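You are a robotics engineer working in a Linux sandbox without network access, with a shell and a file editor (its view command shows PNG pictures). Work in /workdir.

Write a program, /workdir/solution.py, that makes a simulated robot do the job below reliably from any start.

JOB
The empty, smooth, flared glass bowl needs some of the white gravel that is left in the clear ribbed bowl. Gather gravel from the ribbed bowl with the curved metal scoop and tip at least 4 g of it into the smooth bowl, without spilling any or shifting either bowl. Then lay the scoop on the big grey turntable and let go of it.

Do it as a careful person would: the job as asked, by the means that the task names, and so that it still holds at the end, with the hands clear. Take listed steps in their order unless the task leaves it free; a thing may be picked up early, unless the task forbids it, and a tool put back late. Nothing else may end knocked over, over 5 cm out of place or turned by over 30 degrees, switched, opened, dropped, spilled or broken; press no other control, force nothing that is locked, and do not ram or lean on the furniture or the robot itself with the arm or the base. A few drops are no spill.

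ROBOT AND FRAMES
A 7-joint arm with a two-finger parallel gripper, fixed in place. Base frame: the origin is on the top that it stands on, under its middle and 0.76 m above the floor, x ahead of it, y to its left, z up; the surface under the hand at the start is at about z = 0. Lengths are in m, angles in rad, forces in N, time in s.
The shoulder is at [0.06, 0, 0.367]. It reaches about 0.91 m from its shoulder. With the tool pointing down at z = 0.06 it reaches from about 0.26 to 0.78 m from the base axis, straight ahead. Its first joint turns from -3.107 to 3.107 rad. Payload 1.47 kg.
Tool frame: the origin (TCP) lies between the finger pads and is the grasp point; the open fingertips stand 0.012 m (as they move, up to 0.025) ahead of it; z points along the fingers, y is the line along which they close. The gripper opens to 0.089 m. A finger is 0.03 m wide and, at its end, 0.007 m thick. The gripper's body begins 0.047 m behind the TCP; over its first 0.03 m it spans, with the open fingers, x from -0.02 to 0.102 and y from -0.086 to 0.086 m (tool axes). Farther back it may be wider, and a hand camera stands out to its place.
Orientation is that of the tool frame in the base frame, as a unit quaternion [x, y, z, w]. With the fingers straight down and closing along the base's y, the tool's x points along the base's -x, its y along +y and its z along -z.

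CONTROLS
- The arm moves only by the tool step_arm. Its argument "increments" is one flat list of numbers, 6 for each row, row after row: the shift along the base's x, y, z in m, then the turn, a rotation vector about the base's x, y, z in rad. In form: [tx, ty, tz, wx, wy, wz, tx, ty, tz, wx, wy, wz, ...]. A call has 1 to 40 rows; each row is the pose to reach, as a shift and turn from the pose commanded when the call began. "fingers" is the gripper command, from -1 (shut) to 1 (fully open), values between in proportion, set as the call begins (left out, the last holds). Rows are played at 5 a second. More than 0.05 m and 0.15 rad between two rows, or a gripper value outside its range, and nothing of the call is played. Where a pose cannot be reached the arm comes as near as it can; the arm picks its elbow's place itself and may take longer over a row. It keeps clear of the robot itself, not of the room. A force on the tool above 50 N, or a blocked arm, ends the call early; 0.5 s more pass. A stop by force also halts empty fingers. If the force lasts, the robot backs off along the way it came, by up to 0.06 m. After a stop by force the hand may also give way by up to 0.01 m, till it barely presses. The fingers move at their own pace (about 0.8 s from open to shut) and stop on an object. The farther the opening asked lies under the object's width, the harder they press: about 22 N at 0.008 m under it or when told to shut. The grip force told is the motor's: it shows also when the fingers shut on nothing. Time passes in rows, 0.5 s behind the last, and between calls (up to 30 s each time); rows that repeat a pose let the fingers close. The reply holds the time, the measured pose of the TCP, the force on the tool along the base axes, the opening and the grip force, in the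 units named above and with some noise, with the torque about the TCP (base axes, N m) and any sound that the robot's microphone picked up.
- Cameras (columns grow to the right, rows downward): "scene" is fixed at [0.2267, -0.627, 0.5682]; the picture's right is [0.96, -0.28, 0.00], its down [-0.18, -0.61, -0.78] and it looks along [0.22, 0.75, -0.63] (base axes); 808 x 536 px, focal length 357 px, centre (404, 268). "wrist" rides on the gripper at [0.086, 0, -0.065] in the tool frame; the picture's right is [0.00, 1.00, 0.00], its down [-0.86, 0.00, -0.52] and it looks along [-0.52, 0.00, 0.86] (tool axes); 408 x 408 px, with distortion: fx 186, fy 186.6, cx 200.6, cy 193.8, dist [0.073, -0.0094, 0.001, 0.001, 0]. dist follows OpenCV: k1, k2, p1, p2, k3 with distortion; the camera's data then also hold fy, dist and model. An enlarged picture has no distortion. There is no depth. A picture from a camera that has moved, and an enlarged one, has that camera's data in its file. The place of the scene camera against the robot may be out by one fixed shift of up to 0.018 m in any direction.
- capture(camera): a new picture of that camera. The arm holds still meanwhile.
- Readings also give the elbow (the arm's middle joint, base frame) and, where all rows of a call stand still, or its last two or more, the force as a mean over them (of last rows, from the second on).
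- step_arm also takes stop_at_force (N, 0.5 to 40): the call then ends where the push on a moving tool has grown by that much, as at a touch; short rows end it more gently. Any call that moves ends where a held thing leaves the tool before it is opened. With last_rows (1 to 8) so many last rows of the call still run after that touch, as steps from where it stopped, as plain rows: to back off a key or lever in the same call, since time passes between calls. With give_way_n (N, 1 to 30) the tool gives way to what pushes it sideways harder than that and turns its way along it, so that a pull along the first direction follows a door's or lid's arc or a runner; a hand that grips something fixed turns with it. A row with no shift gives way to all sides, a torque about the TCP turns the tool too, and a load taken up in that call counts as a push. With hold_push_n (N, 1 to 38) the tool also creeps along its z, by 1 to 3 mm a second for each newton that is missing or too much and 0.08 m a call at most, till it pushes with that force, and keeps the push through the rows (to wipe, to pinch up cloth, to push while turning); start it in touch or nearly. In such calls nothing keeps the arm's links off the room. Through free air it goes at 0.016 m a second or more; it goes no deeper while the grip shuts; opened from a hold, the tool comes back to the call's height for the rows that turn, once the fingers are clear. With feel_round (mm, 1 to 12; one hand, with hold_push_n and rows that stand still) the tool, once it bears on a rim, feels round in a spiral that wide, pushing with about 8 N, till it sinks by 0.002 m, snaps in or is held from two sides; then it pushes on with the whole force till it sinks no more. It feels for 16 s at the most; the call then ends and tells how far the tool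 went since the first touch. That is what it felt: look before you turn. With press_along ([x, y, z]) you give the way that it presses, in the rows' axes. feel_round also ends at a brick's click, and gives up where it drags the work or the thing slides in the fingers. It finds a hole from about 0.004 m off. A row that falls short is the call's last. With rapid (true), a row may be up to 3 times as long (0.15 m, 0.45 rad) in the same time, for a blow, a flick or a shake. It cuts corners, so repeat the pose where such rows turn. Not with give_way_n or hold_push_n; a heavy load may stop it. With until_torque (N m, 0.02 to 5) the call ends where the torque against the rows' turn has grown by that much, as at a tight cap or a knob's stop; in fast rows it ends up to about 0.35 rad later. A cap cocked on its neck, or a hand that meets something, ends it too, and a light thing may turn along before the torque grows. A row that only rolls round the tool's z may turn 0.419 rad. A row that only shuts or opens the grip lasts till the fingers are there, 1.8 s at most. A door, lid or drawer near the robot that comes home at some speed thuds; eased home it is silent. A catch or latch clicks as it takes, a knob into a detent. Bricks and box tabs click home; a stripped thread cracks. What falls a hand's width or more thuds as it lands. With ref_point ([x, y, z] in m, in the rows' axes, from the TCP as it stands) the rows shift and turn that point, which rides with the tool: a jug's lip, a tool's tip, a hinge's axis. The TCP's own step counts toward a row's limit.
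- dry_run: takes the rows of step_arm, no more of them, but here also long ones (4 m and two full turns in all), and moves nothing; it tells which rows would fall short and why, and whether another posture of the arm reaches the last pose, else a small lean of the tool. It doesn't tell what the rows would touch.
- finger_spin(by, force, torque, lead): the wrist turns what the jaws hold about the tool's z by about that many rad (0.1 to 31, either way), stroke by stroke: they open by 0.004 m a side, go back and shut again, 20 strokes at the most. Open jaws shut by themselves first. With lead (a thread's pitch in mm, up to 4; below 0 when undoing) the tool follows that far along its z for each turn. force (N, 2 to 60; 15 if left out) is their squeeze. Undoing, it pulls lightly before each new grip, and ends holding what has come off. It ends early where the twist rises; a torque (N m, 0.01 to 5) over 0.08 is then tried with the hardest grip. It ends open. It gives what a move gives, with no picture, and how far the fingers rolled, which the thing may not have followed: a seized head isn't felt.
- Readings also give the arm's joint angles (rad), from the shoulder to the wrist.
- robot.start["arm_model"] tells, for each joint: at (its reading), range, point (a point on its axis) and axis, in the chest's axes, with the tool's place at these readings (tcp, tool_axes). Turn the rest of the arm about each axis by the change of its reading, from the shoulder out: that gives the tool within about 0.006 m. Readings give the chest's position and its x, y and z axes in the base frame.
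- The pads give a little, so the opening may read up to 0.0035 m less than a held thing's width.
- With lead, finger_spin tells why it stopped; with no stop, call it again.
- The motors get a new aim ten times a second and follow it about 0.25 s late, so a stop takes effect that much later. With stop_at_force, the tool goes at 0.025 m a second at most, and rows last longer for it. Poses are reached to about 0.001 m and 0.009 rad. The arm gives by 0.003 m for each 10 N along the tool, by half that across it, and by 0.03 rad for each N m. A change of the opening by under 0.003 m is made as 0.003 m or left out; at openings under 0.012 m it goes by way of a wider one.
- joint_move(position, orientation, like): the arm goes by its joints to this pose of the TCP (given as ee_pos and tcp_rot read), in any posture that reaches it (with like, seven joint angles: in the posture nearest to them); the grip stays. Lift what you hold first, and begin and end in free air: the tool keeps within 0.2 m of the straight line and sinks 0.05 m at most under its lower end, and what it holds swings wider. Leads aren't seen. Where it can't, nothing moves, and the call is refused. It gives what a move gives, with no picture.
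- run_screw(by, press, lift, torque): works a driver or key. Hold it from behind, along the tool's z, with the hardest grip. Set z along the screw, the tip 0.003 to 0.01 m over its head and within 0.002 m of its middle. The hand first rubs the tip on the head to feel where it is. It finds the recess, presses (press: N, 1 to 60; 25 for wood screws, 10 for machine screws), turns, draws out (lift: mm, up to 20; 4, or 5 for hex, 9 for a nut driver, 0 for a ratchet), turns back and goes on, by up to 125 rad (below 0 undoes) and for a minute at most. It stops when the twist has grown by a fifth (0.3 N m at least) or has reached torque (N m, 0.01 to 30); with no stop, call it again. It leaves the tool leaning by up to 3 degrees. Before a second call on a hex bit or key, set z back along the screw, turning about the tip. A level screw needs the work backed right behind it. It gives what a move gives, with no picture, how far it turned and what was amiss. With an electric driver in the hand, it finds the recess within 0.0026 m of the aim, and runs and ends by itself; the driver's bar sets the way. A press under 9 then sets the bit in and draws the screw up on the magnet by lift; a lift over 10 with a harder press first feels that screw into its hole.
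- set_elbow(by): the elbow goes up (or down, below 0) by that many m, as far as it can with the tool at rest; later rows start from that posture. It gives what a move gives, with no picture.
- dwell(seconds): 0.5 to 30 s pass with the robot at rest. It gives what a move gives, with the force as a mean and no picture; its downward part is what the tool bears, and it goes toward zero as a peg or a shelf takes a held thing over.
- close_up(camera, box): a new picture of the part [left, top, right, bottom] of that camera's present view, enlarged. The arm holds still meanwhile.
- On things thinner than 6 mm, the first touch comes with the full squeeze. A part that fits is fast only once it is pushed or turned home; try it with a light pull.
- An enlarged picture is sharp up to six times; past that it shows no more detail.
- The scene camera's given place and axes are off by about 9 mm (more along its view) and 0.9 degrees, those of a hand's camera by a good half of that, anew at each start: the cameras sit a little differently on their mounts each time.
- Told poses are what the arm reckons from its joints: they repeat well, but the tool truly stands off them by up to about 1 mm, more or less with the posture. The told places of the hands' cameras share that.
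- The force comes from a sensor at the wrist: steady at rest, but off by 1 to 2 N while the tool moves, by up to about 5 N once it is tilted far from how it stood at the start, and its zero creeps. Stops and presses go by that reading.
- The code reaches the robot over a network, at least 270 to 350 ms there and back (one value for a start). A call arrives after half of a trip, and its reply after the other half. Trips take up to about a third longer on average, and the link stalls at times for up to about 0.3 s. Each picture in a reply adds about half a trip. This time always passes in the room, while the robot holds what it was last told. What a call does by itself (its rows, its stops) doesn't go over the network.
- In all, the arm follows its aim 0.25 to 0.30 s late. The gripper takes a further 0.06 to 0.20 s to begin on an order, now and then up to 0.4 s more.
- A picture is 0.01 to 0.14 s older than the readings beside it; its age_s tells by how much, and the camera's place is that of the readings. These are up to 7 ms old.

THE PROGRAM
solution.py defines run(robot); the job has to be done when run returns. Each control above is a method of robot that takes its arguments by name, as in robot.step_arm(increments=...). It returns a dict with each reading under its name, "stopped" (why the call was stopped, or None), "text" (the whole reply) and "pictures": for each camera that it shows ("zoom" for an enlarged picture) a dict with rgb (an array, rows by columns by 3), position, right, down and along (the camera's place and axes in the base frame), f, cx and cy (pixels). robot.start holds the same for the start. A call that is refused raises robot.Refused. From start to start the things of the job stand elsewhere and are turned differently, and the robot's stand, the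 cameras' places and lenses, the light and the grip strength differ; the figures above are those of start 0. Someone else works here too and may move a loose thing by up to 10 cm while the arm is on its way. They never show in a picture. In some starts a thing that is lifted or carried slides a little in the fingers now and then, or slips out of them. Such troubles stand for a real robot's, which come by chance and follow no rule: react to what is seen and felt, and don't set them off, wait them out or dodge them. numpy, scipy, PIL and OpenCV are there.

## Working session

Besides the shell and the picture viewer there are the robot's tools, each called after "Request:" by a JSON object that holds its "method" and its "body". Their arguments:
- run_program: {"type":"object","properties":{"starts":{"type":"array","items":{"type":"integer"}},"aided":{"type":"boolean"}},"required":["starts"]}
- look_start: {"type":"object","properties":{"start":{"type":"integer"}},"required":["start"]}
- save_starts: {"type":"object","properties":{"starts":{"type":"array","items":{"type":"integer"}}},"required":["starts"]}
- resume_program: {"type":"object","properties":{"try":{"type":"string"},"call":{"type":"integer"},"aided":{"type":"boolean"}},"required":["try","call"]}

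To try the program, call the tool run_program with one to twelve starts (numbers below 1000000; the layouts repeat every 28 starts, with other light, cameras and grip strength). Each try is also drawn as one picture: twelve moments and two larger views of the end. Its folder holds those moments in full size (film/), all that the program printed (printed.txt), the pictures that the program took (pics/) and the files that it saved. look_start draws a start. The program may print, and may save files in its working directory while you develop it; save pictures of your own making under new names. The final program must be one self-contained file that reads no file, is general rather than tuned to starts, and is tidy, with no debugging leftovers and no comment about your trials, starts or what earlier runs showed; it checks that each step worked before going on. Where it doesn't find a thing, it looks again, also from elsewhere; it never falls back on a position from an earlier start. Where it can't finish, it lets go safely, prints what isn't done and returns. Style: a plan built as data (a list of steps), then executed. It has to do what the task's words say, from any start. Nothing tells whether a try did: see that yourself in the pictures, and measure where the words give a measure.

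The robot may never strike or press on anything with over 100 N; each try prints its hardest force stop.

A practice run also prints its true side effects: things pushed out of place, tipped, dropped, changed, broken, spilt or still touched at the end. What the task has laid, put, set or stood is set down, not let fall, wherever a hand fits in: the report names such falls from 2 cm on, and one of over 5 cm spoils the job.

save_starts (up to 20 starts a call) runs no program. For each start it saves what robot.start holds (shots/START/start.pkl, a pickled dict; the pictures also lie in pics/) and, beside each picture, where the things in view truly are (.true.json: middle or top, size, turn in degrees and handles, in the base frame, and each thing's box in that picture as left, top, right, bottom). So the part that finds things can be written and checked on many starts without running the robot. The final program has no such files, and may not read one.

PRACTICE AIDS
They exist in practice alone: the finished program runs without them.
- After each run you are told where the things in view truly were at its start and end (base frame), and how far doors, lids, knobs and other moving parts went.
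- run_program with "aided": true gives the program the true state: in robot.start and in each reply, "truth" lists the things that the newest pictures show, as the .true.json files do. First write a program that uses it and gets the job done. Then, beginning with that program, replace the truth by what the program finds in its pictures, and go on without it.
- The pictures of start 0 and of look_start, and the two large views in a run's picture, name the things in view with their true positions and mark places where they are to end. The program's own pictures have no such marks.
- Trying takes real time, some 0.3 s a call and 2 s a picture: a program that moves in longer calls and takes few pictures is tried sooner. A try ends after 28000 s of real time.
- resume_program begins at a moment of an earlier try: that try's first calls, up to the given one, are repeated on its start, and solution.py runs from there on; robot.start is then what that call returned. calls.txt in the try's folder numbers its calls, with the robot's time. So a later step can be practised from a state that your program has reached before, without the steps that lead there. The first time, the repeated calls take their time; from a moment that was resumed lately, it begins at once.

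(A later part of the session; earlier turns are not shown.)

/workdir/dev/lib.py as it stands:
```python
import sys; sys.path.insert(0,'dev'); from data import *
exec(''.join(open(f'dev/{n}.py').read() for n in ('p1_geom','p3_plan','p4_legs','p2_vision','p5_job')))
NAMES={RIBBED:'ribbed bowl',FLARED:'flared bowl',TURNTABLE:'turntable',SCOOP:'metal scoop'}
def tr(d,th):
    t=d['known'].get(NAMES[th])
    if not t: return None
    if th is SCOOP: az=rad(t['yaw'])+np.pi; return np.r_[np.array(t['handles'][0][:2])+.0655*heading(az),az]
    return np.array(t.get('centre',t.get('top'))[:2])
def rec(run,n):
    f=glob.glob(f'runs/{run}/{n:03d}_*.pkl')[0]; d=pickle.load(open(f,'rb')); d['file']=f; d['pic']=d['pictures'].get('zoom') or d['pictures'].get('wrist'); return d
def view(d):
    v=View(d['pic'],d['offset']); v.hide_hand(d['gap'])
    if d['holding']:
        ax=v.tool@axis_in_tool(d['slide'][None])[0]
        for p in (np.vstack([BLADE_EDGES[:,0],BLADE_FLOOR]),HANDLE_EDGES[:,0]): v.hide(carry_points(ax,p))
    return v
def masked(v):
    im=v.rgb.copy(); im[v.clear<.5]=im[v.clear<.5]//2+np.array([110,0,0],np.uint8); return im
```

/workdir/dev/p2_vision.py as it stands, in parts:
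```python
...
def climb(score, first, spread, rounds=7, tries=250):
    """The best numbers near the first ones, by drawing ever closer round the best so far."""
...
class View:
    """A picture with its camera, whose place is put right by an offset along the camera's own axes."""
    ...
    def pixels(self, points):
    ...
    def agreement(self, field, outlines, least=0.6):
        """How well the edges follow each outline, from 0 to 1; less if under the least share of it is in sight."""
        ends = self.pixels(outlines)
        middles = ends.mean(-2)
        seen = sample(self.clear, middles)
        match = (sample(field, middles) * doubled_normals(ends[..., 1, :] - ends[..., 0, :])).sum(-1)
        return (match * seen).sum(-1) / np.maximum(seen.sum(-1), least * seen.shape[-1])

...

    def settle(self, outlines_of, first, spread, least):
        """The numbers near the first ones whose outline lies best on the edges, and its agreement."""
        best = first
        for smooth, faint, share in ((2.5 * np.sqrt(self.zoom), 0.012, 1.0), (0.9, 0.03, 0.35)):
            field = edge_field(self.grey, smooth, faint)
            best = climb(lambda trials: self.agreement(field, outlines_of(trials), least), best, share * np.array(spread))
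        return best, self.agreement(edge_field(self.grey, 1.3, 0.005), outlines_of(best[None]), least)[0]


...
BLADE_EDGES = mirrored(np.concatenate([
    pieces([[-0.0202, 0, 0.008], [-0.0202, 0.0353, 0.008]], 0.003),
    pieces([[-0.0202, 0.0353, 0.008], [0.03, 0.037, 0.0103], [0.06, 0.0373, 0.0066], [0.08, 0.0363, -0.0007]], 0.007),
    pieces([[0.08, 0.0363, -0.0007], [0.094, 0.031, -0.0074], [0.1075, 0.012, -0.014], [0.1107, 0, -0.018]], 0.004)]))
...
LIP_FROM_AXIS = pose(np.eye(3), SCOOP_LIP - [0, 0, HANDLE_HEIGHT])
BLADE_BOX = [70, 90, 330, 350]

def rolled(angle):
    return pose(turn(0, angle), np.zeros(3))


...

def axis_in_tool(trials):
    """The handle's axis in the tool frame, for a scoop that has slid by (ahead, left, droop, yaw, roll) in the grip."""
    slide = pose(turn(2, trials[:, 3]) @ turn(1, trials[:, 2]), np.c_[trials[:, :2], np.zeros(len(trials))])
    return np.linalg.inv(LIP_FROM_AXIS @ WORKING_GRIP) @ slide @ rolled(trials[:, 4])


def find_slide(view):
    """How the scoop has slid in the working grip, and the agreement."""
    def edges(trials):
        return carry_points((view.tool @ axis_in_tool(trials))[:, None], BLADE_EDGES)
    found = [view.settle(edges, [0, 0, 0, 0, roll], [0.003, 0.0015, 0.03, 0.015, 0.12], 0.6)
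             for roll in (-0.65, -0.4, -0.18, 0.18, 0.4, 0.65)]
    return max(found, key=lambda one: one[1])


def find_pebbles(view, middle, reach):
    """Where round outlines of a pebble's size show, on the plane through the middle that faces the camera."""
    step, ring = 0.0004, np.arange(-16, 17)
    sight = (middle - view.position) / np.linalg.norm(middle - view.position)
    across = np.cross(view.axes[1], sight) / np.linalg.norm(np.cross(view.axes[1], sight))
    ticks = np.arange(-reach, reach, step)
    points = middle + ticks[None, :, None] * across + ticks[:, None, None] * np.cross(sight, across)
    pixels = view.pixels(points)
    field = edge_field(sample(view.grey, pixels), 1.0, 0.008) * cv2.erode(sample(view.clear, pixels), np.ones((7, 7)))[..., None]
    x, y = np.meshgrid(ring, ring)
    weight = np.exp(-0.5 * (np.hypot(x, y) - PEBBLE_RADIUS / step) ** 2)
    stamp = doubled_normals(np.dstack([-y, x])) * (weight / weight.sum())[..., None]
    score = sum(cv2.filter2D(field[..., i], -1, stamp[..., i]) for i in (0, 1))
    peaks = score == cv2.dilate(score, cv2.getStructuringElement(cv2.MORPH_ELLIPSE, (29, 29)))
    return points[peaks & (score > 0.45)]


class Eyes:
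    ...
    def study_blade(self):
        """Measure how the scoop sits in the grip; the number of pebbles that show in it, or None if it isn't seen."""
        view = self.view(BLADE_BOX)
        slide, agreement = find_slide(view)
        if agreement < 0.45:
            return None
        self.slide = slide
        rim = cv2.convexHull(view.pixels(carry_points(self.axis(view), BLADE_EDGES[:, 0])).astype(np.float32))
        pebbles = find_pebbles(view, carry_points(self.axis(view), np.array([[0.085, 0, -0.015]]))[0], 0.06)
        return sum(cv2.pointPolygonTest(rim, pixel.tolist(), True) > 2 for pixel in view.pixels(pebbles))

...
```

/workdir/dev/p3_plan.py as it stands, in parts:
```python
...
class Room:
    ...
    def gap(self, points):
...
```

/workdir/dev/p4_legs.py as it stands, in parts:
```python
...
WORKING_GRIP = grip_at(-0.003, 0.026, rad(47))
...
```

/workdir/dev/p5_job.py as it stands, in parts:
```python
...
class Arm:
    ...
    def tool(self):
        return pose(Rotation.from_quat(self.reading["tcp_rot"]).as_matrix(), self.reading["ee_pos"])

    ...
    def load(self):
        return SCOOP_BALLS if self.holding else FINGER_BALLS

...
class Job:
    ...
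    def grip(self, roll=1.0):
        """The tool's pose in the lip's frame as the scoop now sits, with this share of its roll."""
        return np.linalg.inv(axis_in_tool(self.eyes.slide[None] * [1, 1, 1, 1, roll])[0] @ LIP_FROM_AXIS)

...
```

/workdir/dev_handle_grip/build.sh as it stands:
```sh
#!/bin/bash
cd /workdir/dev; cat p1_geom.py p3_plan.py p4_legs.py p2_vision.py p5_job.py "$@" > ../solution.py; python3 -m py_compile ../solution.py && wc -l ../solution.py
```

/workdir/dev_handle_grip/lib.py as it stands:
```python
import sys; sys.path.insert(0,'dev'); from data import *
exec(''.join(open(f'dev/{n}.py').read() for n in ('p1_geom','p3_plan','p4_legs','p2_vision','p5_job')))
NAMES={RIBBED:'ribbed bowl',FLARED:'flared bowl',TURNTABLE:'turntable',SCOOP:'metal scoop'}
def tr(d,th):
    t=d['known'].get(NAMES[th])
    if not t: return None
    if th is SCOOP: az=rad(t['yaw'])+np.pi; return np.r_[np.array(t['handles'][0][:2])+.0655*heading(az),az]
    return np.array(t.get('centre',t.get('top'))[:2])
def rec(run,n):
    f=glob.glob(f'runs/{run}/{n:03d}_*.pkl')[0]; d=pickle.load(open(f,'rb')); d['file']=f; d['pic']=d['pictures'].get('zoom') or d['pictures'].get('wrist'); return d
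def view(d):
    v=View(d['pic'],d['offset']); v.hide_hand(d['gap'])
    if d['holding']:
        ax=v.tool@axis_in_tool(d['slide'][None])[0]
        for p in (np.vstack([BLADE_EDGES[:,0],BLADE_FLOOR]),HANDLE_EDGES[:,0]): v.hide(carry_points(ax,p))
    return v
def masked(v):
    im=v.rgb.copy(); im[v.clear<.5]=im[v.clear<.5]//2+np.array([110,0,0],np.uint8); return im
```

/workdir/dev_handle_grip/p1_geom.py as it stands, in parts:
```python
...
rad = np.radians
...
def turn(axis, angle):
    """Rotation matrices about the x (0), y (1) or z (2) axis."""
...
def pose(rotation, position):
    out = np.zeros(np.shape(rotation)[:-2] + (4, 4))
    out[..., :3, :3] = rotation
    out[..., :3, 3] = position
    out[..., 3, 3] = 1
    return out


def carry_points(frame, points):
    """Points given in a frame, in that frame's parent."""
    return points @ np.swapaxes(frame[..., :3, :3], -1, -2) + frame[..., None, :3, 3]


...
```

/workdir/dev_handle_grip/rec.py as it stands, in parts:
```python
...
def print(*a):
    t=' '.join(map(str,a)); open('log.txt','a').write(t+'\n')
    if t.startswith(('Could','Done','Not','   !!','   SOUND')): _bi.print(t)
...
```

View /tmp/a.png

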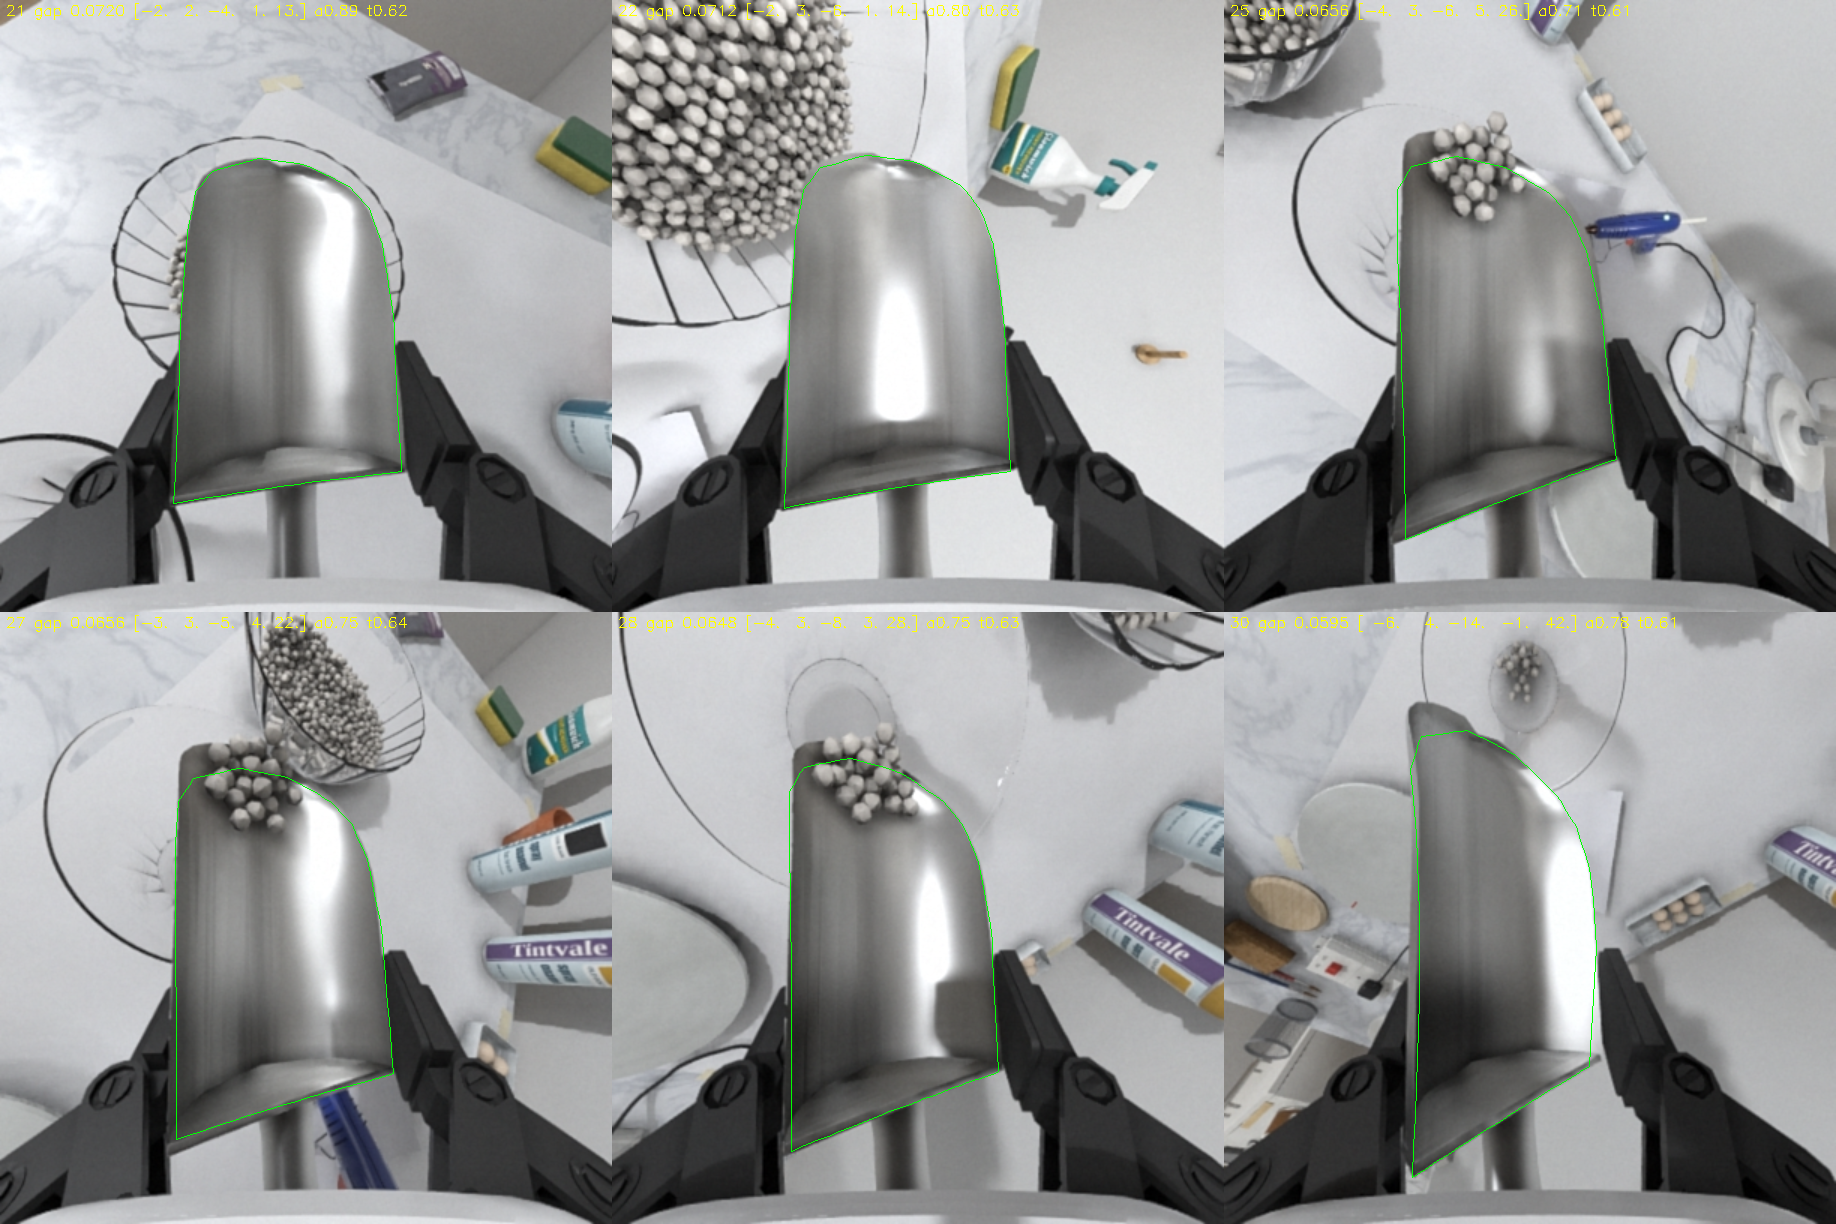

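```bash
cd /workdir; cat > /tmp/t1.py <<'E'
import sys,time; sys.path.insert(0,'dev')
exec(open('dev/lib.py').read())
def axis_in_tool6(trials):
    slide = pose(turn(2, trials[:, 4]) @ turn(1, trials[:, 3]), trials[:, :3])
    return np.linalg.inv(LIP_FROM_AXIS @ WORKING_GRIP) @ slide @ rolled(trials[:, 5])
def find6(view,rolls):
    def edges(trials):
        return carry_points((view.tool @ axis_in_tool6(trials))[:, None], BLADE_EDGES)
    found = [view.settle(edges, [0, 0, 0.008*abs(roll), -0.2*abs(roll), 0, roll], [0.003, 0.002, 0.003, 0.04, 0.02, 0.1], 0.6) for roll in rolls]
    return found
ims=[]
for n in (21,22,25,27,28,30):
    d=rec('026_start52',n); v=View(d['pic'],d['offset']); t=time.time(); F=find6(v,(.15,.3,.45,.6,.75,.9)); t=time.time()-t; im=cv2.resize(v.rgb,None,fx=1.5,fy=1.5)
    print(n,d['gap'])
    for s,a in F: print('   ',(s*[1e3,1e3,1e3,57.3,57.3,57.3]).round(0),round(a,2))
    s,a=max(F,key=lambda o:o[1])
    for e in v.pixels(carry_points(v.tool@axis_in_tool6(s[None])[0],BLADE_EDGES))*1.5: cv2.line(im,*[tuple(np.round(p).astype(int)) for p in e],(0,255,0),1)
    cv2.putText(im,'%d gap %.4f %s a%.2f t%.2f'%(n,d['gap'],(s*[1e3,1e3,1e3,57.3,57.3,57.3]).round(0),a,t),(5,15),0,.5,(255,255,0),1); ims.append(im)
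cv2.imwrite('/tmp/a.png',np.vstack([np.hstack(ims[:3]),np.hstack(ims[3:])])[...,::-1])
E
python3 /tmp/t1.py
```

```text
21 0.072
    [-1.  2.  4. -1.  0. 17.] 0.9
    [-0.  2.  4. -1.  1. 16.] 0.9
    [-0.  2.  4. -1.  1. 17.] 0.9
    [-0.  2.  4. -1.  1. 16.] 0.9
    [ 1.  1.  7. -5. -1. 19.] 0.82
    [ 1.  1.  7. -5. -1. 18.] 0.82
22 0.0712
    [-1.  2.  4. -3.  1. 17.] 0.8
    [-1.  2.  4. -3.  1. 17.] 0.8
    [-1.  2.  4. -3.  1. 17.] 0.8
    [-1.  2.  4. -3.  1. 17.] 0.8
    [-0.  2.  6. -1.  0. 20.] 0.8
    [ 9.  0. 21. -1.  3. 38.] 0.56
25 0.0656
    [-2.  3.  5. -1.  4. 27.] 0.75
    [-2.  3.  5. -2.  4. 28.] 0.73
    [-2.  4.  5. -1.  4. 27.] 0.75
    [-0.  3. 11. -3.  2. 34.] 0.71
    [-0.  3. 11. -3.  2. 34.] 0.71
    [-3.  6.  3. -9. -0. 36.] 0.69
27 0.0656
    [-0.  3. 11. -3.  2. 33.] 0.8
    [-2.  4.  2. -4.  4. 23.] 0.77
    [-0.  3. 11. -3.  3. 33.] 0.8
    [-0.  3. 11. -3.  2. 33.] 0.8
    [-0.  3. 10. -4.  2. 33.] 0.8
    [-0.  3. 11. -3.  2. 33.] 0.8
28 0.0648
    [-3.  3.  2. -6.  3. 29.] 0.75
    [-2.  3.  4. -4.  3. 29.] 0.76
    [-3.  3.  2. -7.  3. 29.] 0.75
    [-3.  3.  2. -6.  4. 29.] 0.75
    [-3.  3.  2. -6.  3. 29.] 0.75
    [-3.  3.  2. -6.  3. 29.] 0.75
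30 0.0595
    [ 2.  2. 16. -5.  2. 47.] 0.84
    [ 1.  2. 13. -7.  2. 46.] 0.87
    [ 1.  2. 13. -6.  2. 46.] 0.87
    [ 1.  2. 14. -6.  2. 46.] 0.87
    [ 1.  2. 13. -6.  2. 46.] 0.87
    [ 1.  2. 13. -6.  2. 46.] 0.87
```

View /tmp/a.png

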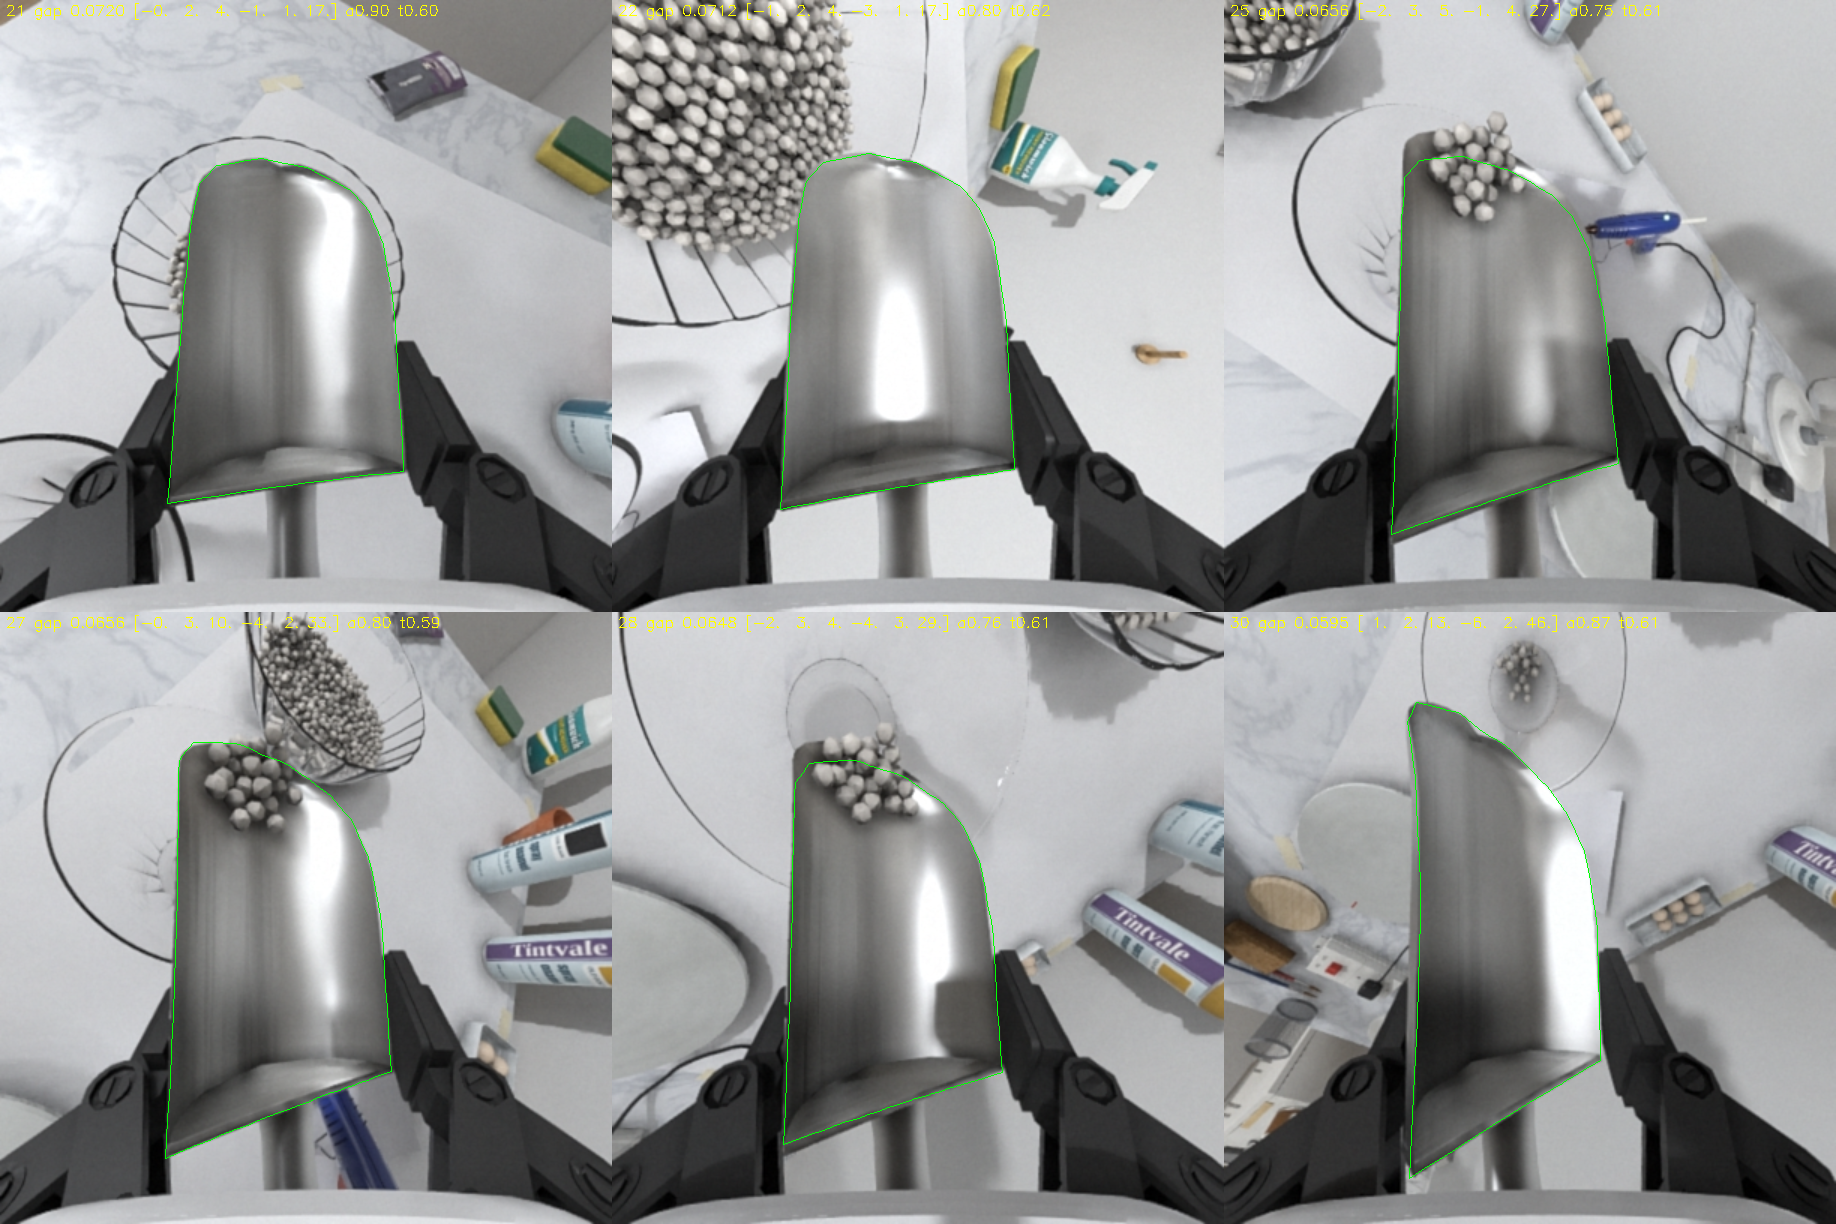

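```bash
cd /workdir; cat > /tmp/t2.py <<'E'
import sys,time; sys.path.insert(0,'dev')
exec(open('dev/lib.py').read())
first=True
for run in ('026_start52','026_start55'):
  for f in sorted(glob.glob(f'runs/{run}/*.pkl')):
    d=pickle.load(open(f,'rb'))
    if not d.get('holding'): continue
    pic=d['pictures'].get('zoom') or d['pictures'].get('wrist'); v=View(pic,d['offset']); t=d['known']['metal scoop']
    if first: print(t); first=False
    T=np.linalg.inv(v.tool@np.linalg.inv(LIP_FROM_AXIS@WORKING_GRIP))
    c=carry_points(T,np.array([t['centre'],t['handles'][0][:3]]))
    print(f[5:30],d['gap'],(c*1e3).round(1).tolist(), np.round(t.get('size'),3))
E
python3 /tmp/t2.py | head -48
```

```text
{'name': 'metal scoop', 'centre': [0.264, 0.282, 0.021], 'size': [0.219, 0.075, 0.041], 'yaw': 21.0, 'tilt': 1, 'foot_top_z': [0.0, 0.042], 'handles': [[0.325, 0.307, 0.025]]}
026_start52/009_takescoop 0.0728 [[-1.9, 1.1, -4.1], [-67.8, 0.4, -0.0]] [0.219 0.075 0.041]
026_start52/014_takescoop 0.0733 [[-2.0, 5.3, -4.6], [-66.8, 1.8, -0.7]] [0.219 0.075 0.041]
026_start52/019_takescoop 0.0733 [[-2.3, 4.8, -4.8], [-67.0, 2.0, -1.0]] [0.219 0.075 0.041]
026_start52/020_gather.pk 0.072 [[-1.9, 4.2, -1.9], [-67.4, 0.1, 0.4]] [0.219 0.075 0.041]
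026_start52/021_gather.pk 0.072 [[-2.4, 4.8, -1.2], [-67.0, 1.1, 0.2]] [0.219 0.075 0.041]
026_start52/022_gather.pk 0.0712 [[-2.1, 4.6, -1.2], [-67.0, -0.5, -0.4]] [0.219 0.075 0.041]
026_start52/023_gather.pk 0.0691 [[-2.0, 6.2, 3.3], [-67.1, -0.4, 5.0]] [0.219 0.075 0.041]
026_start52/024_tip.pkl 0.0656 [[-0.9, 6.1, 6.3], [-65.7, 0.1, 5.5]] [0.219 0.075 0.041]
026_start52/025_tip.pkl 0.0656 [[-0.9, 6.1, 6.3], [-65.7, -0.7, 5.0]] [0.219 0.075 0.041]
026_start52/026_tip.pkl 0.0656 [[-1.4, 6.8, 4.8], [-66.8, 0.5, 4.4]] [0.219 0.075 0.041]
026_start52/027_tip.pkl 0.0656 [[-1.5, 6.6, 4.9], [-66.9, 0.3, 4.4]] [0.219 0.075 0.041]
026_start52/028_tip.pkl 0.0648 [[-2.0, 6.5, 5.4], [-66.4, -0.0, 4.9]] [0.219 0.075 0.041]
026_start52/029_tip.pkl 0.0648 [[-1.1, 6.9, 4.6], [-66.4, 0.7, 4.1]] [0.219 0.075 0.041]
026_start52/030_measure.p 0.0595 [[-0.3, 6.5, 9.8], [-65.2, 0.6, 4.6]] [0.219 0.075 0.041]
026_start52/031_measure.p 0.0595 [[-0.5, 6.4, 10.0], [-65.4, 0.6, 4.8]] [0.219 0.075 0.041]
026_start55/011_takescoop 0.0728 [[-2.9, -0.8, -3.7], [-68.5, -1.0, 0.3]] [0.219 0.075 0.041]
026_start55/012_gather.pk 0.0728 [[-1.7, -0.7, -3.2], [-67.5, -1.7, -2.1]] [0.219 0.075 0.041]
026_start55/013_gather.pk 0.0728 [[-1.6, -0.6, -3.4], [-67.4, -1.6, -2.3]] [0.219 0.075 0.041]
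026_start55/014_gather.pk 0.0728 [[-1.8, -1.0, -3.7], [-67.4, -1.4, -4.2]] [0.219 0.075 0.041]
026_start55/015_gather.pk 0.072 [[-3.2, -1.5, -1.4], [-68.6, -0.0, 3.5]] [0.219 0.075 0.041]
026_start55/016_tip.pkl 0.072 [[-3.5, -0.5, -1.7], [-68.7, 1.0, 3.1]] [0.219 0.075 0.041]
026_start55/017_tip.pkl 0.072 [[-3.7, -0.4, -1.7], [-68.8, 1.0, 3.1]] [0.219 0.075 0.041]
026_start55/018_tipback.p 0.072 [[-2.5, -0.9, -1.9], [-68.5, 0.0, 2.9]] [0.219 0.075 0.041]
026_start55/019_tipback.p 0.072 [[-2.4, -0.5, -1.5], [-68.5, 0.4, 3.0]] [0.219 0.075 0.041]
026_start55/020_tipback.p 0.072 [[-3.5, -1.3, -1.9], [-68.4, -0.1, 3.0]] [0.219 0.075 0.041]
026_start55/021_tipback.p 0.072 [[-3.7, -1.1, -2.3], [-69.5, 0.0, 3.2]] [0.219 0.075 0.041]
026_start55/022_findthing 0.072 [[-3.6, -0.3, -3.0], [-69.2, 0.9, 2.3]] [0.219 0.075 0.041]
026_start55/023_findthing 0.072 [[-3.6, -0.4, -3.0], [-69.2, 0.8, 2.3]] [0.219 0.075 0.041]
026_start55/024_gather.pk 0.072 [[-3.1, -0.7, -2.7], [-68.6, 0.7, 3.2]] [0.219 0.075 0.041]
026_start55/025_gather.pk 0.072 [[-3.3, -0.6, -2.2], [-68.9, 0.5, 2.6]] [0.219 0.075 0.041]
026_start55/026_gather.pk 0.072 [[-3.4, -1.5, -2.0], [-68.5, 0.6, 2.9]] [0.219 0.075 0.041]
026_start55/027_gather.pk 0.072 [[-3.4, -1.3, -3.1], [-69.0, 0.2, 2.2]] [0.219 0.075 0.041]
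026_start55/028_tip.pkl 0.072 [[-3.4, -0.8, -2.0], [-68.3, 1.3, 2.8]] [0.219 0.075 0.041]
026_start55/029_tip.pkl 0.072 [[-3.5, -0.8, -2.2], [-68.4, 1.4, 2.7]] [0.219 0.075 0.041]
026_start55/030_tipback.p 0.072 [[-3.4, -1.4, -3.0], [-69.0, -0.0, 2.4]] [0.219 0.075 0.041]
026_start55/031_tipback.p 0.072 [[-3.5, -0.5, -3.3], [-68.9, -0.1, 2.3]] [0.219 0.075 0.041]
026_start55/032_tipback.p 0.072 [[-2.9, -0.5, -2.5], [-68.7, 0.3, 3.3]] [0.219 0.075 0.041]
026_start55/033_tipback.p 0.072 [[-3.9, -1.2, -2.2], [-68.9, 0.7, 2.4]] [0.219 0.075 0.041]
026_start55/034_findthing 0.072 [[-3.6, -0.2, -2.0], [-69.0, 1.0, 2.1]] [0.219 0.075 0.041]
026_start55/035_findthing 0.072 [[-3.6, -0.2, -2.0], [-68.9, 1.0, 2.1]] [0.219 0.075 0.041]
026_start55/036_gather.pk 0.072 [[-3.0, -1.0, -2.6], [-68.5, 0.3, 3.2]] [0.219 0.075 0.041]
026_start55/037_gather.pk 0.072 [[-2.9, -1.2, -2.5], [-68.5, 0.2, 3.2]] [0.219 0.075 0.041]
026_start55/038_gather.pk 0.072 [[-4.1, -1.2, -2.1], [-68.5, 0.5, 3.1]] [0.219 0.075 0.041]
026_start55/039_gather.pk 0.072 [[-3.5, -0.5, -2.1], [-69.1, 0.6, 3.0]] [0.219 0.075 0.041]
026_start55/040_tip.pkl 0.072 [[-3.4, -0.4, -2.4], [-68.7, 0.6, 3.3]] [0.219 0.075 0.041]
026_start55/041_tip.pkl 0.072 [[-3.4, -0.5, -2.5], [-68.7, 0.4, 3.3]] [0.219 0.075 0.041]
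026_start55/042_tip.pkl 0.072 [[-3.3, -1.2, -2.3], [-68.6, 1.3, 3.4]] [0.219 0.075 0.041]
```

```bash
cd /workdir/dev; python3 - <<'E'
import re
p=open('p2_vision.py').read()
old=p[p.index('def axis_in_tool'):p.index('def find_pebbles')]
new='''def axis_in_tool(trials):
    """The handle's axis in the tool frame, for a scoop that has slid by (ahead, left, droop, yaw, roll) in the grip.

    The blade rolls about its lower rim, so that its axis rises as it rolls.
    """
    rise = 0.026 * np.maximum(np.abs(np.sin(trials[:, 4])) - 0.16, 0)
    slide = pose(turn(2, trials[:, 3]) @ turn(1, trials[:, 2]), np.c_[trials[:, :2], rise])
    return np.linalg.inv(LIP_FROM_AXIS @ WORKING_GRIP) @ slide @ rolled(trials[:, 4])


def find_slide(view, before):
    """How the scoop has slid in the working grip, and the agreement."""
    def edges(trials):
        return carry_points((view.tool @ axis_in_tool(trials))[:, None], BLADE_EDGES)
    found = [view.settle(edges, before + [0, 0, 0, 0, more], [0.003, 0.002, 0.04, 0.02, 0.12], 0.6) for more in (-0.2, 0, 0.2)]
    return max(found, key=lambda one: one[1])


'''
p=p.replace(old,new).replace('BLADE_BOX = [70, 90, 330, 350]','BLADE_BOX = [40, 55, 360, 375]').replace('slide, agreement = find_slide(view)','slide, agreement = find_slide(view, self.slide)')
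open('p2_vision.py','w').write(p)
E
cd ..; cat > /tmp/t3.py <<'E'
import sys,time; sys.path.insert(0,'dev')
exec(open('dev/lib.py').read())
for run in ('026_start52','026_start55'):
  before=np.zeros(5)
  for f in sorted(glob.glob(f'runs/{run}/*.pkl')):
    d=pickle.load(open(f,'rb'))
    if not d.get('holding'): before=np.zeros(5); continue
    if 'zoom' in d['pictures']: continue
    v=View(d['pictures']['wrist'],d['offset']); t=time.time(); before,a=find_slide(v,before)
    print(f[5:30],d['gap'],(before*[1e3,1e3,57.3,57.3,57.3]).round(1),'%.2f %.2fs'%(a,time.time()-t))
E
python3 /tmp/t3.py
```

```text
026_start52/021_gather.pk 0.072 [-0.5  2.2 -1.5  0.4 16.9] 0.90 0.31s
026_start52/022_gather.pk 0.0712 [-1.   2.4 -3.3  1.2 16.9] 0.80 0.32s
026_start52/025_tip.pkl 0.0656 [-0.5  3.2 -3.5  2.2 33.7] 0.71 0.32s
026_start52/027_tip.pkl 0.0656 [-0.4  3.2 -3.7  2.4 33.2] 0.81 0.32s
026_start52/028_tip.pkl 0.0648 [ 0.1  2.9 -3.2  2.5 35.1] 0.75 0.32s
026_start52/030_measure.p 0.0595 [ 1.4  2.2 -5.4  1.8 46.4] 0.86 0.34s
026_start55/013_gather.pk 0.0728 [-1.4 -1.9 -3.6 -0.8 -8.7] 0.83 0.32s
026_start55/014_gather.pk 0.0728 [ -0.9  -1.8  -4.   -0.2 -11.1] 0.90 0.32s
026_start55/017_tip.pkl 0.072 [ -2.5  -1.7  -0.6  -1.5 -12.8] 0.79 0.33s
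026_start55/019_tipback.p 0.072 [ -0.   -3.   -5.    3.4 -26.7] 0.71 0.34s
026_start55/020_tipback.p 0.072 [ -1.7  -2.1  14.4  -5.3 -25.8] 0.72 0.36s
026_start55/022_findthing 0.072 [ -2.6  -1.6  -0.5  -1.6 -13.7] 0.87 0.33s
026_start55/025_gather.pk 0.072 [ -2.3  -1.6  -0.1  -1.3 -14.8] 0.75 0.35s
026_start55/026_gather.pk 0.072 [ -2.3  -1.6  -0.1  -1.6 -14.5] 0.93 0.36s
026_start55/029_tip.pkl 0.072 [ -2.6  -1.8  -1.7  -1.6 -13.8] 0.75 0.35s
026_start55/031_tipback.p 0.072 [ -0.3  -3.4  -7.1   3.8 -28.6] 0.69 0.35s
026_start55/032_tipback.p 0.072 [ -2.2  -2.   -1.6  -2.2 -11. ] 0.66 0.35s
026_start55/034_findthing 0.072 [ -2.   -1.7  -0.1  -1.8 -14. ] 0.94 0.35s
026_start55/037_gather.pk 0.072 [ -2.7  -1.9  -1.1  -2.3 -12.3] 0.76 0.35s
026_start55/038_gather.pk 0.072 [ -2.5  -1.7  -0.1  -2.3 -12.8] 0.89 0.36s
026_start55/041_tip.pkl 0.072 [ -2.2  -1.7   0.7  -1.  -16.1] 0.81 0.38s
026_start55/042_tip.pkl 0.072 [ -1.7  -1.6   0.9  -0.8 -17.5] 0.73 0.35s
026_start55/044_measure.p 0.0715 [ -2.1  -1.7  -0.1  -1.6 -13.9] 0.91 0.36s
026_start55/046_layscoop. 0.0715 [ -2.2  -1.7  -0.5  -1.4 -13.3] 0.86 0.35s
```

```bash
cd /workdir; cat > /tmp/t4.py <<'E'
import sys,time; sys.path.insert(0,'dev')
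exec(open('dev/lib.py').read())
ims=[]
for n,b in ((19,[-2.5,-1.7,-.6,-1.5,-12.8]),(20,[0,-3,-5,3.4,-26.7]),(31,[-2.6,-1.8,-1.7,-1.6,-13.8]),(42,[-2.2,-1.7,.7,-1,-16])):
    d=rec('026_start55',n); v=View(d['pic'],d['offset']); s,a=find_slide(v,np.array(b)/[1e3,1e3,57.3,57.3,57.3]); im=cv2.resize(v.rgb,None,fx=1.5,fy=1.5)
    for ss,col in ((s,(255,0,0)),(np.array([-2.6,-1.6,-.5,-1.6,-13.7])/[1e3,1e3,57.3,57.3,57.3],(0,255,0))):
      for e in v.pixels(carry_points(v.tool@axis_in_tool(ss[None])[0],BLADE_EDGES))*1.5: cv2.circle(im,tuple(np.round(e[0]).astype(int)),1,col,-1)
    cv2.putText(im,'%d gap %.4f %s a%.2f'%(n,d['gap'],(s*[1e3,1e3,57.3,57.3,57.3]).round(0),a),(5,15),0,.5,(255,255,0),1); ims.append(im)
cv2.imwrite('/tmp/a.png',np.vstack([np.hstack(ims[:2]),np.hstack(ims[2:])])[...,::-1])
E
python3 /tmp/t4.py
```

```text
(no output)
```

View /tmp/a.png

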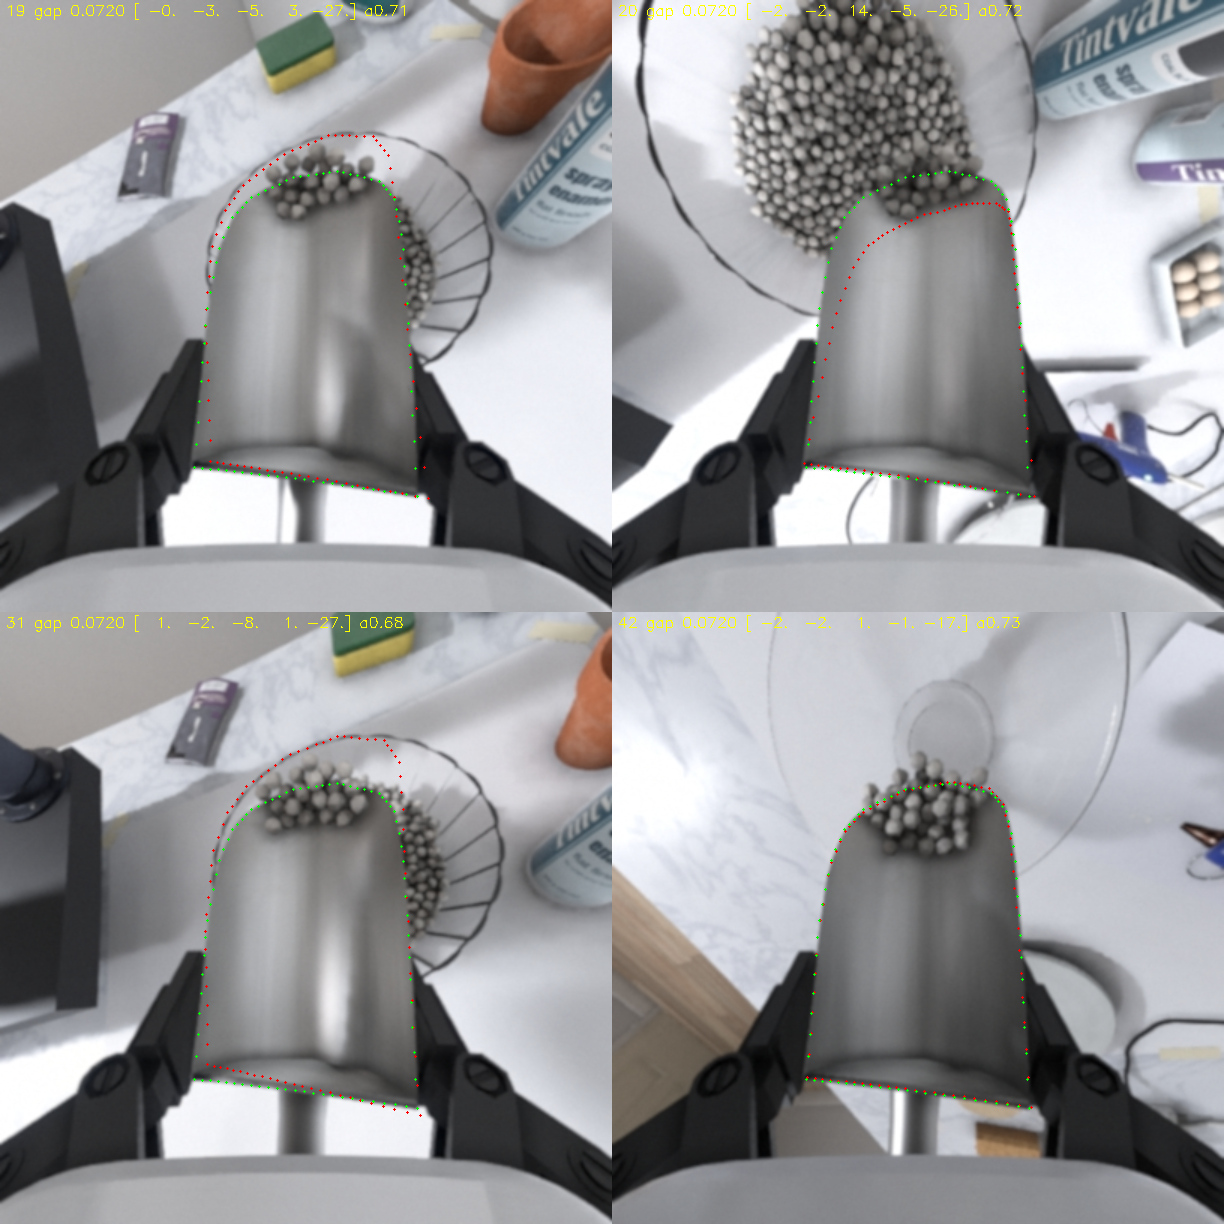

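```bash
cd /workdir/dev; python3 - <<'E'
p=open('p2_vision.py').read()
old=p[p.index('def find_slide'):p.index('def find_pebbles')]
new='''def find_slide(view, before, gap):
    """How the scoop has slid in the working grip, and the agreement. The farther it rolls, the narrower the gap."""
    roll = np.arccos(1 - np.clip((BLADE_GAP - gap) / 0.047, 0.01, 1))

    def edges(trials):
        return carry_points((view.tool @ axis_in_tool(trials))[:, None], BLADE_EDGES)

    def doubt(trials):
        odd = np.c_[trials[:, :4] - before[:4], np.abs(trials[:, 4]) - roll] / [0.004, 0.003, rad(4), rad(3), rad(6)]
        return 0.03 * np.square(odd).sum(1)

    return max((view.settle(edges, np.r_[before[:4], side * roll], [0.003, 0.002, 0.04, 0.02, 0.07], 0.6, doubt)
                for side in (-1, 1)), key=lambda one: one[1])


'''
p=p.replace(old,new).replace('BLADE_BOX = [40','BLADE_GAP = 0.0735\nBLADE_BOX = [40').replace('find_slide(view, self.slide)','find_slide(view, self.slide, self.arm.reading["finger_gap"])')
p=p.replace('def settle(self, outlines_of, first, spread, least):','def settle(self, outlines_of, first, spread, least, doubt=lambda trials: 0):')
p=p.replace('''            best = climb(lambda trials: self.agreement(field, outlines_of(trials), least), best, share * np.array(spread))
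''','''            best = climb(lambda trials: self.agreement(field, outlines_of(trials), least) - doubt(trials),
                         best, share * np.array(spread))
''')
open('p2_vision.py','w').write(p)
E
cd ..; sed -i "s/find_slide(v,before)/find_slide(v,before,d['gap'])/; /if 'zoom' in/d; s/v=View(d\['pictures'\]\['wrist'\]/pic=d['pictures'].get('zoom') or d['pictures']['wrist']\n    if abs(pic['cx']-pic['rgb'].shape[1]\/2)>60: continue\n    v=View(pic/" /tmp/t3.py; python3 /tmp/t3.py
```

```text
026_start52/009_takescoop 0.0728 [ -1.4  -1.5  -1.6  -0.  -11.5] 0.91 0.21s
026_start52/014_takescoop 0.0733 [-0.5  1.4 -1.9  1.3  7.8] 0.92 0.22s
026_start52/019_takescoop 0.0733 [-0.8  1.5 -1.4  0.6 10.6] 0.91 0.21s
026_start52/020_gather.pk 0.072 [-1.1  2.1 -2.3  0.9 15.4] 0.88 0.21s
026_start52/021_gather.pk 0.072 [-0.6  2.2 -1.7  0.4 16.5] 0.90 0.22s
026_start52/022_gather.pk 0.0712 [-0.9  2.3 -3.1  1.1 17.5] 0.80 0.21s
026_start52/023_gather.pk 0.0691 [-2.1  2.9 -4.   1.9 22.9] 0.79 0.21s
026_start52/024_tip.pkl 0.0656 [ 0.9  3.3 -3.2  2.7 32.6] 0.80 0.21s
026_start52/025_tip.pkl 0.0656 [-0.5  3.2 -3.5  2.3 33.7] 0.71 0.20s
026_start52/026_tip.pkl 0.0656 [-0.7  3.1 -3.8  2.3 33.2] 0.88 0.21s
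026_start52/027_tip.pkl 0.0656 [-0.4  3.1 -3.6  2.4 33.3] 0.81 0.20s
026_start52/028_tip.pkl 0.0648 [ 0.1  3.  -3.2  2.5 35.1] 0.75 0.21s
026_start52/029_tip.pkl 0.0648 [-0.   2.9 -2.4  2.8 35. ] 0.87 0.21s
026_start52/030_measure.p 0.0595 [ 1.4  2.2 -5.3  1.8 46.4] 0.86 0.21s
026_start52/031_measure.p 0.0595 [ 1.8  1.9 -4.9  1.5 46.6] 0.20 0.22s
026_start55/011_takescoop 0.0728 [ -0.6  -1.5  -0.6  -0.3 -11.2] 0.95 0.20s
026_start55/012_gather.pk 0.0728 [ -1.1  -1.6  -2.8  -0.  -11.7] 0.85 0.21s
026_start55/013_gather.pk 0.0728 [-1.3 -2.  -3.6 -0.7 -8.9] 0.83 0.20s
026_start55/014_gather.pk 0.0728 [ -0.9  -1.8  -4.   -0.2 -10.9] 0.90 0.20s
026_start55/015_gather.pk 0.072 [ -2.8  -1.8  -0.7  -1.4 -13.4] 0.79 0.21s
026_start55/016_tip.pkl 0.072 [ -2.8  -1.7  -0.9  -2.2 -13.2] 0.82 0.21s
026_start55/017_tip.pkl 0.072 [ -2.5  -1.7  -1.   -2.6 -13. ] 0.79 0.21s
026_start55/018_tipback.p 0.072 [ -2.6  -1.8  -0.8  -2.  -12.5] 0.77 0.21s
026_start55/019_tipback.p 0.072 [ -2.3  -1.5  -0.7  -2.3 -12.7] 0.69 0.20s
026_start55/020_tipback.p 0.072 [ -2.1  -1.8  -0.2  -2.5 -13.1] 0.66 0.21s
026_start55/021_tipback.p 0.072 [ -2.7  -1.8  -0.9  -1.5 -13.9] 0.89 0.21s
026_start55/022_findthing 0.072 [ -2.6  -1.6  -0.4  -1.6 -13.8] 0.87 0.20s
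026_start55/023_findthing 0.072 [ -2.1  -1.9  -0.7  -1.4 -14. ] 0.83 0.21s
026_start55/024_gather.pk 0.072 [ -2.6  -1.8  -0.4  -1.  -14.7] 0.80 0.21s
026_start55/025_gather.pk 0.072 [ -2.4  -1.6  -0.3  -1.4 -14.7] 0.75 0.21s
026_start55/026_gather.pk 0.072 [ -2.3  -1.6  -0.1  -1.5 -14.6] 0.93 0.20s
026_start55/027_gather.pk 0.072 [ -2.6  -1.7  -1.1  -1.4 -15. ] 0.69 0.20s
026_start55/028_tip.pkl 0.072 [ -2.7  -1.7  -1.1  -1.6 -14.5] 0.80 0.21s
026_start55/029_tip.pkl 0.072 [ -2.6  -1.8  -1.6  -1.5 -14.2] 0.75 0.20s
026_start55/030_tipback.p 0.072 [ -3.1  -1.8  -1.1  -1.9 -12.5] 0.70 0.20s
026_start55/031_tipback.p 0.072 [ -2.4  -1.7  -0.2  -1.5 -14.2] 0.66 0.21s
026_start55/032_tipback.p 0.072 [ -2.1  -1.7  -1.3  -2.2 -11.6] 0.66 0.21s
026_start55/033_tipback.p 0.072 [ -2.7  -1.6  -0.8  -1.8 -14.3] 0.90 0.20s
026_start55/034_findthing 0.072 [ -2.1  -1.7  -0.3  -1.9 -13.9] 0.93 0.20s
026_start55/035_findthing 0.072 [  0.1  -1.7   0.5  -2.2 -13.3] 0.88 0.21s
026_start55/036_gather.pk 0.072 [ -2.8  -1.8  -0.6  -1.4 -13.5] 0.78 0.22s
026_start55/037_gather.pk 0.072 [ -2.7  -1.8  -0.9  -2.2 -12.6] 0.76 0.20s
026_start55/038_gather.pk 0.072 [ -2.6  -1.7  -0.1  -2.3 -13. ] 0.89 0.20s
026_start55/039_gather.pk 0.072 [ -2.6  -1.7   0.1  -1.6 -15.1] 0.71 0.20s
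026_start55/040_tip.pkl 0.072 [ -2.7  -1.9  -0.1  -1.2 -14.8] 0.79 0.20s
026_start55/041_tip.pkl 0.072 [ -2.3  -1.7   0.5  -1.  -15.5] 0.81 0.20s
026_start55/042_tip.pkl 0.072 [ -1.9  -1.6   0.3  -1.  -16.2] 0.72 0.20s
026_start55/043_tip.pkl 0.0715 [ -0.9  -1.8   0.1  -1.5 -14.4] 0.93 0.21s
026_start55/044_measure.p 0.0715 [ -2.   -1.7   0.   -1.6 -14.4] 0.91 0.21s
026_start55/045_measure.p 0.0715 [ -2.   -1.7   0.   -1.6 -16.8] 0.00 0.22s
026_start55/046_layscoop. 0.0715 [ -2.1  -1.6  -0.   -1.2 -14.5] 0.85 0.21s
026_start55/047_layscoop. 0.0715 [ -2.5  -1.7  -0.3  -1.4 -14.8] 0.93 0.21s
```

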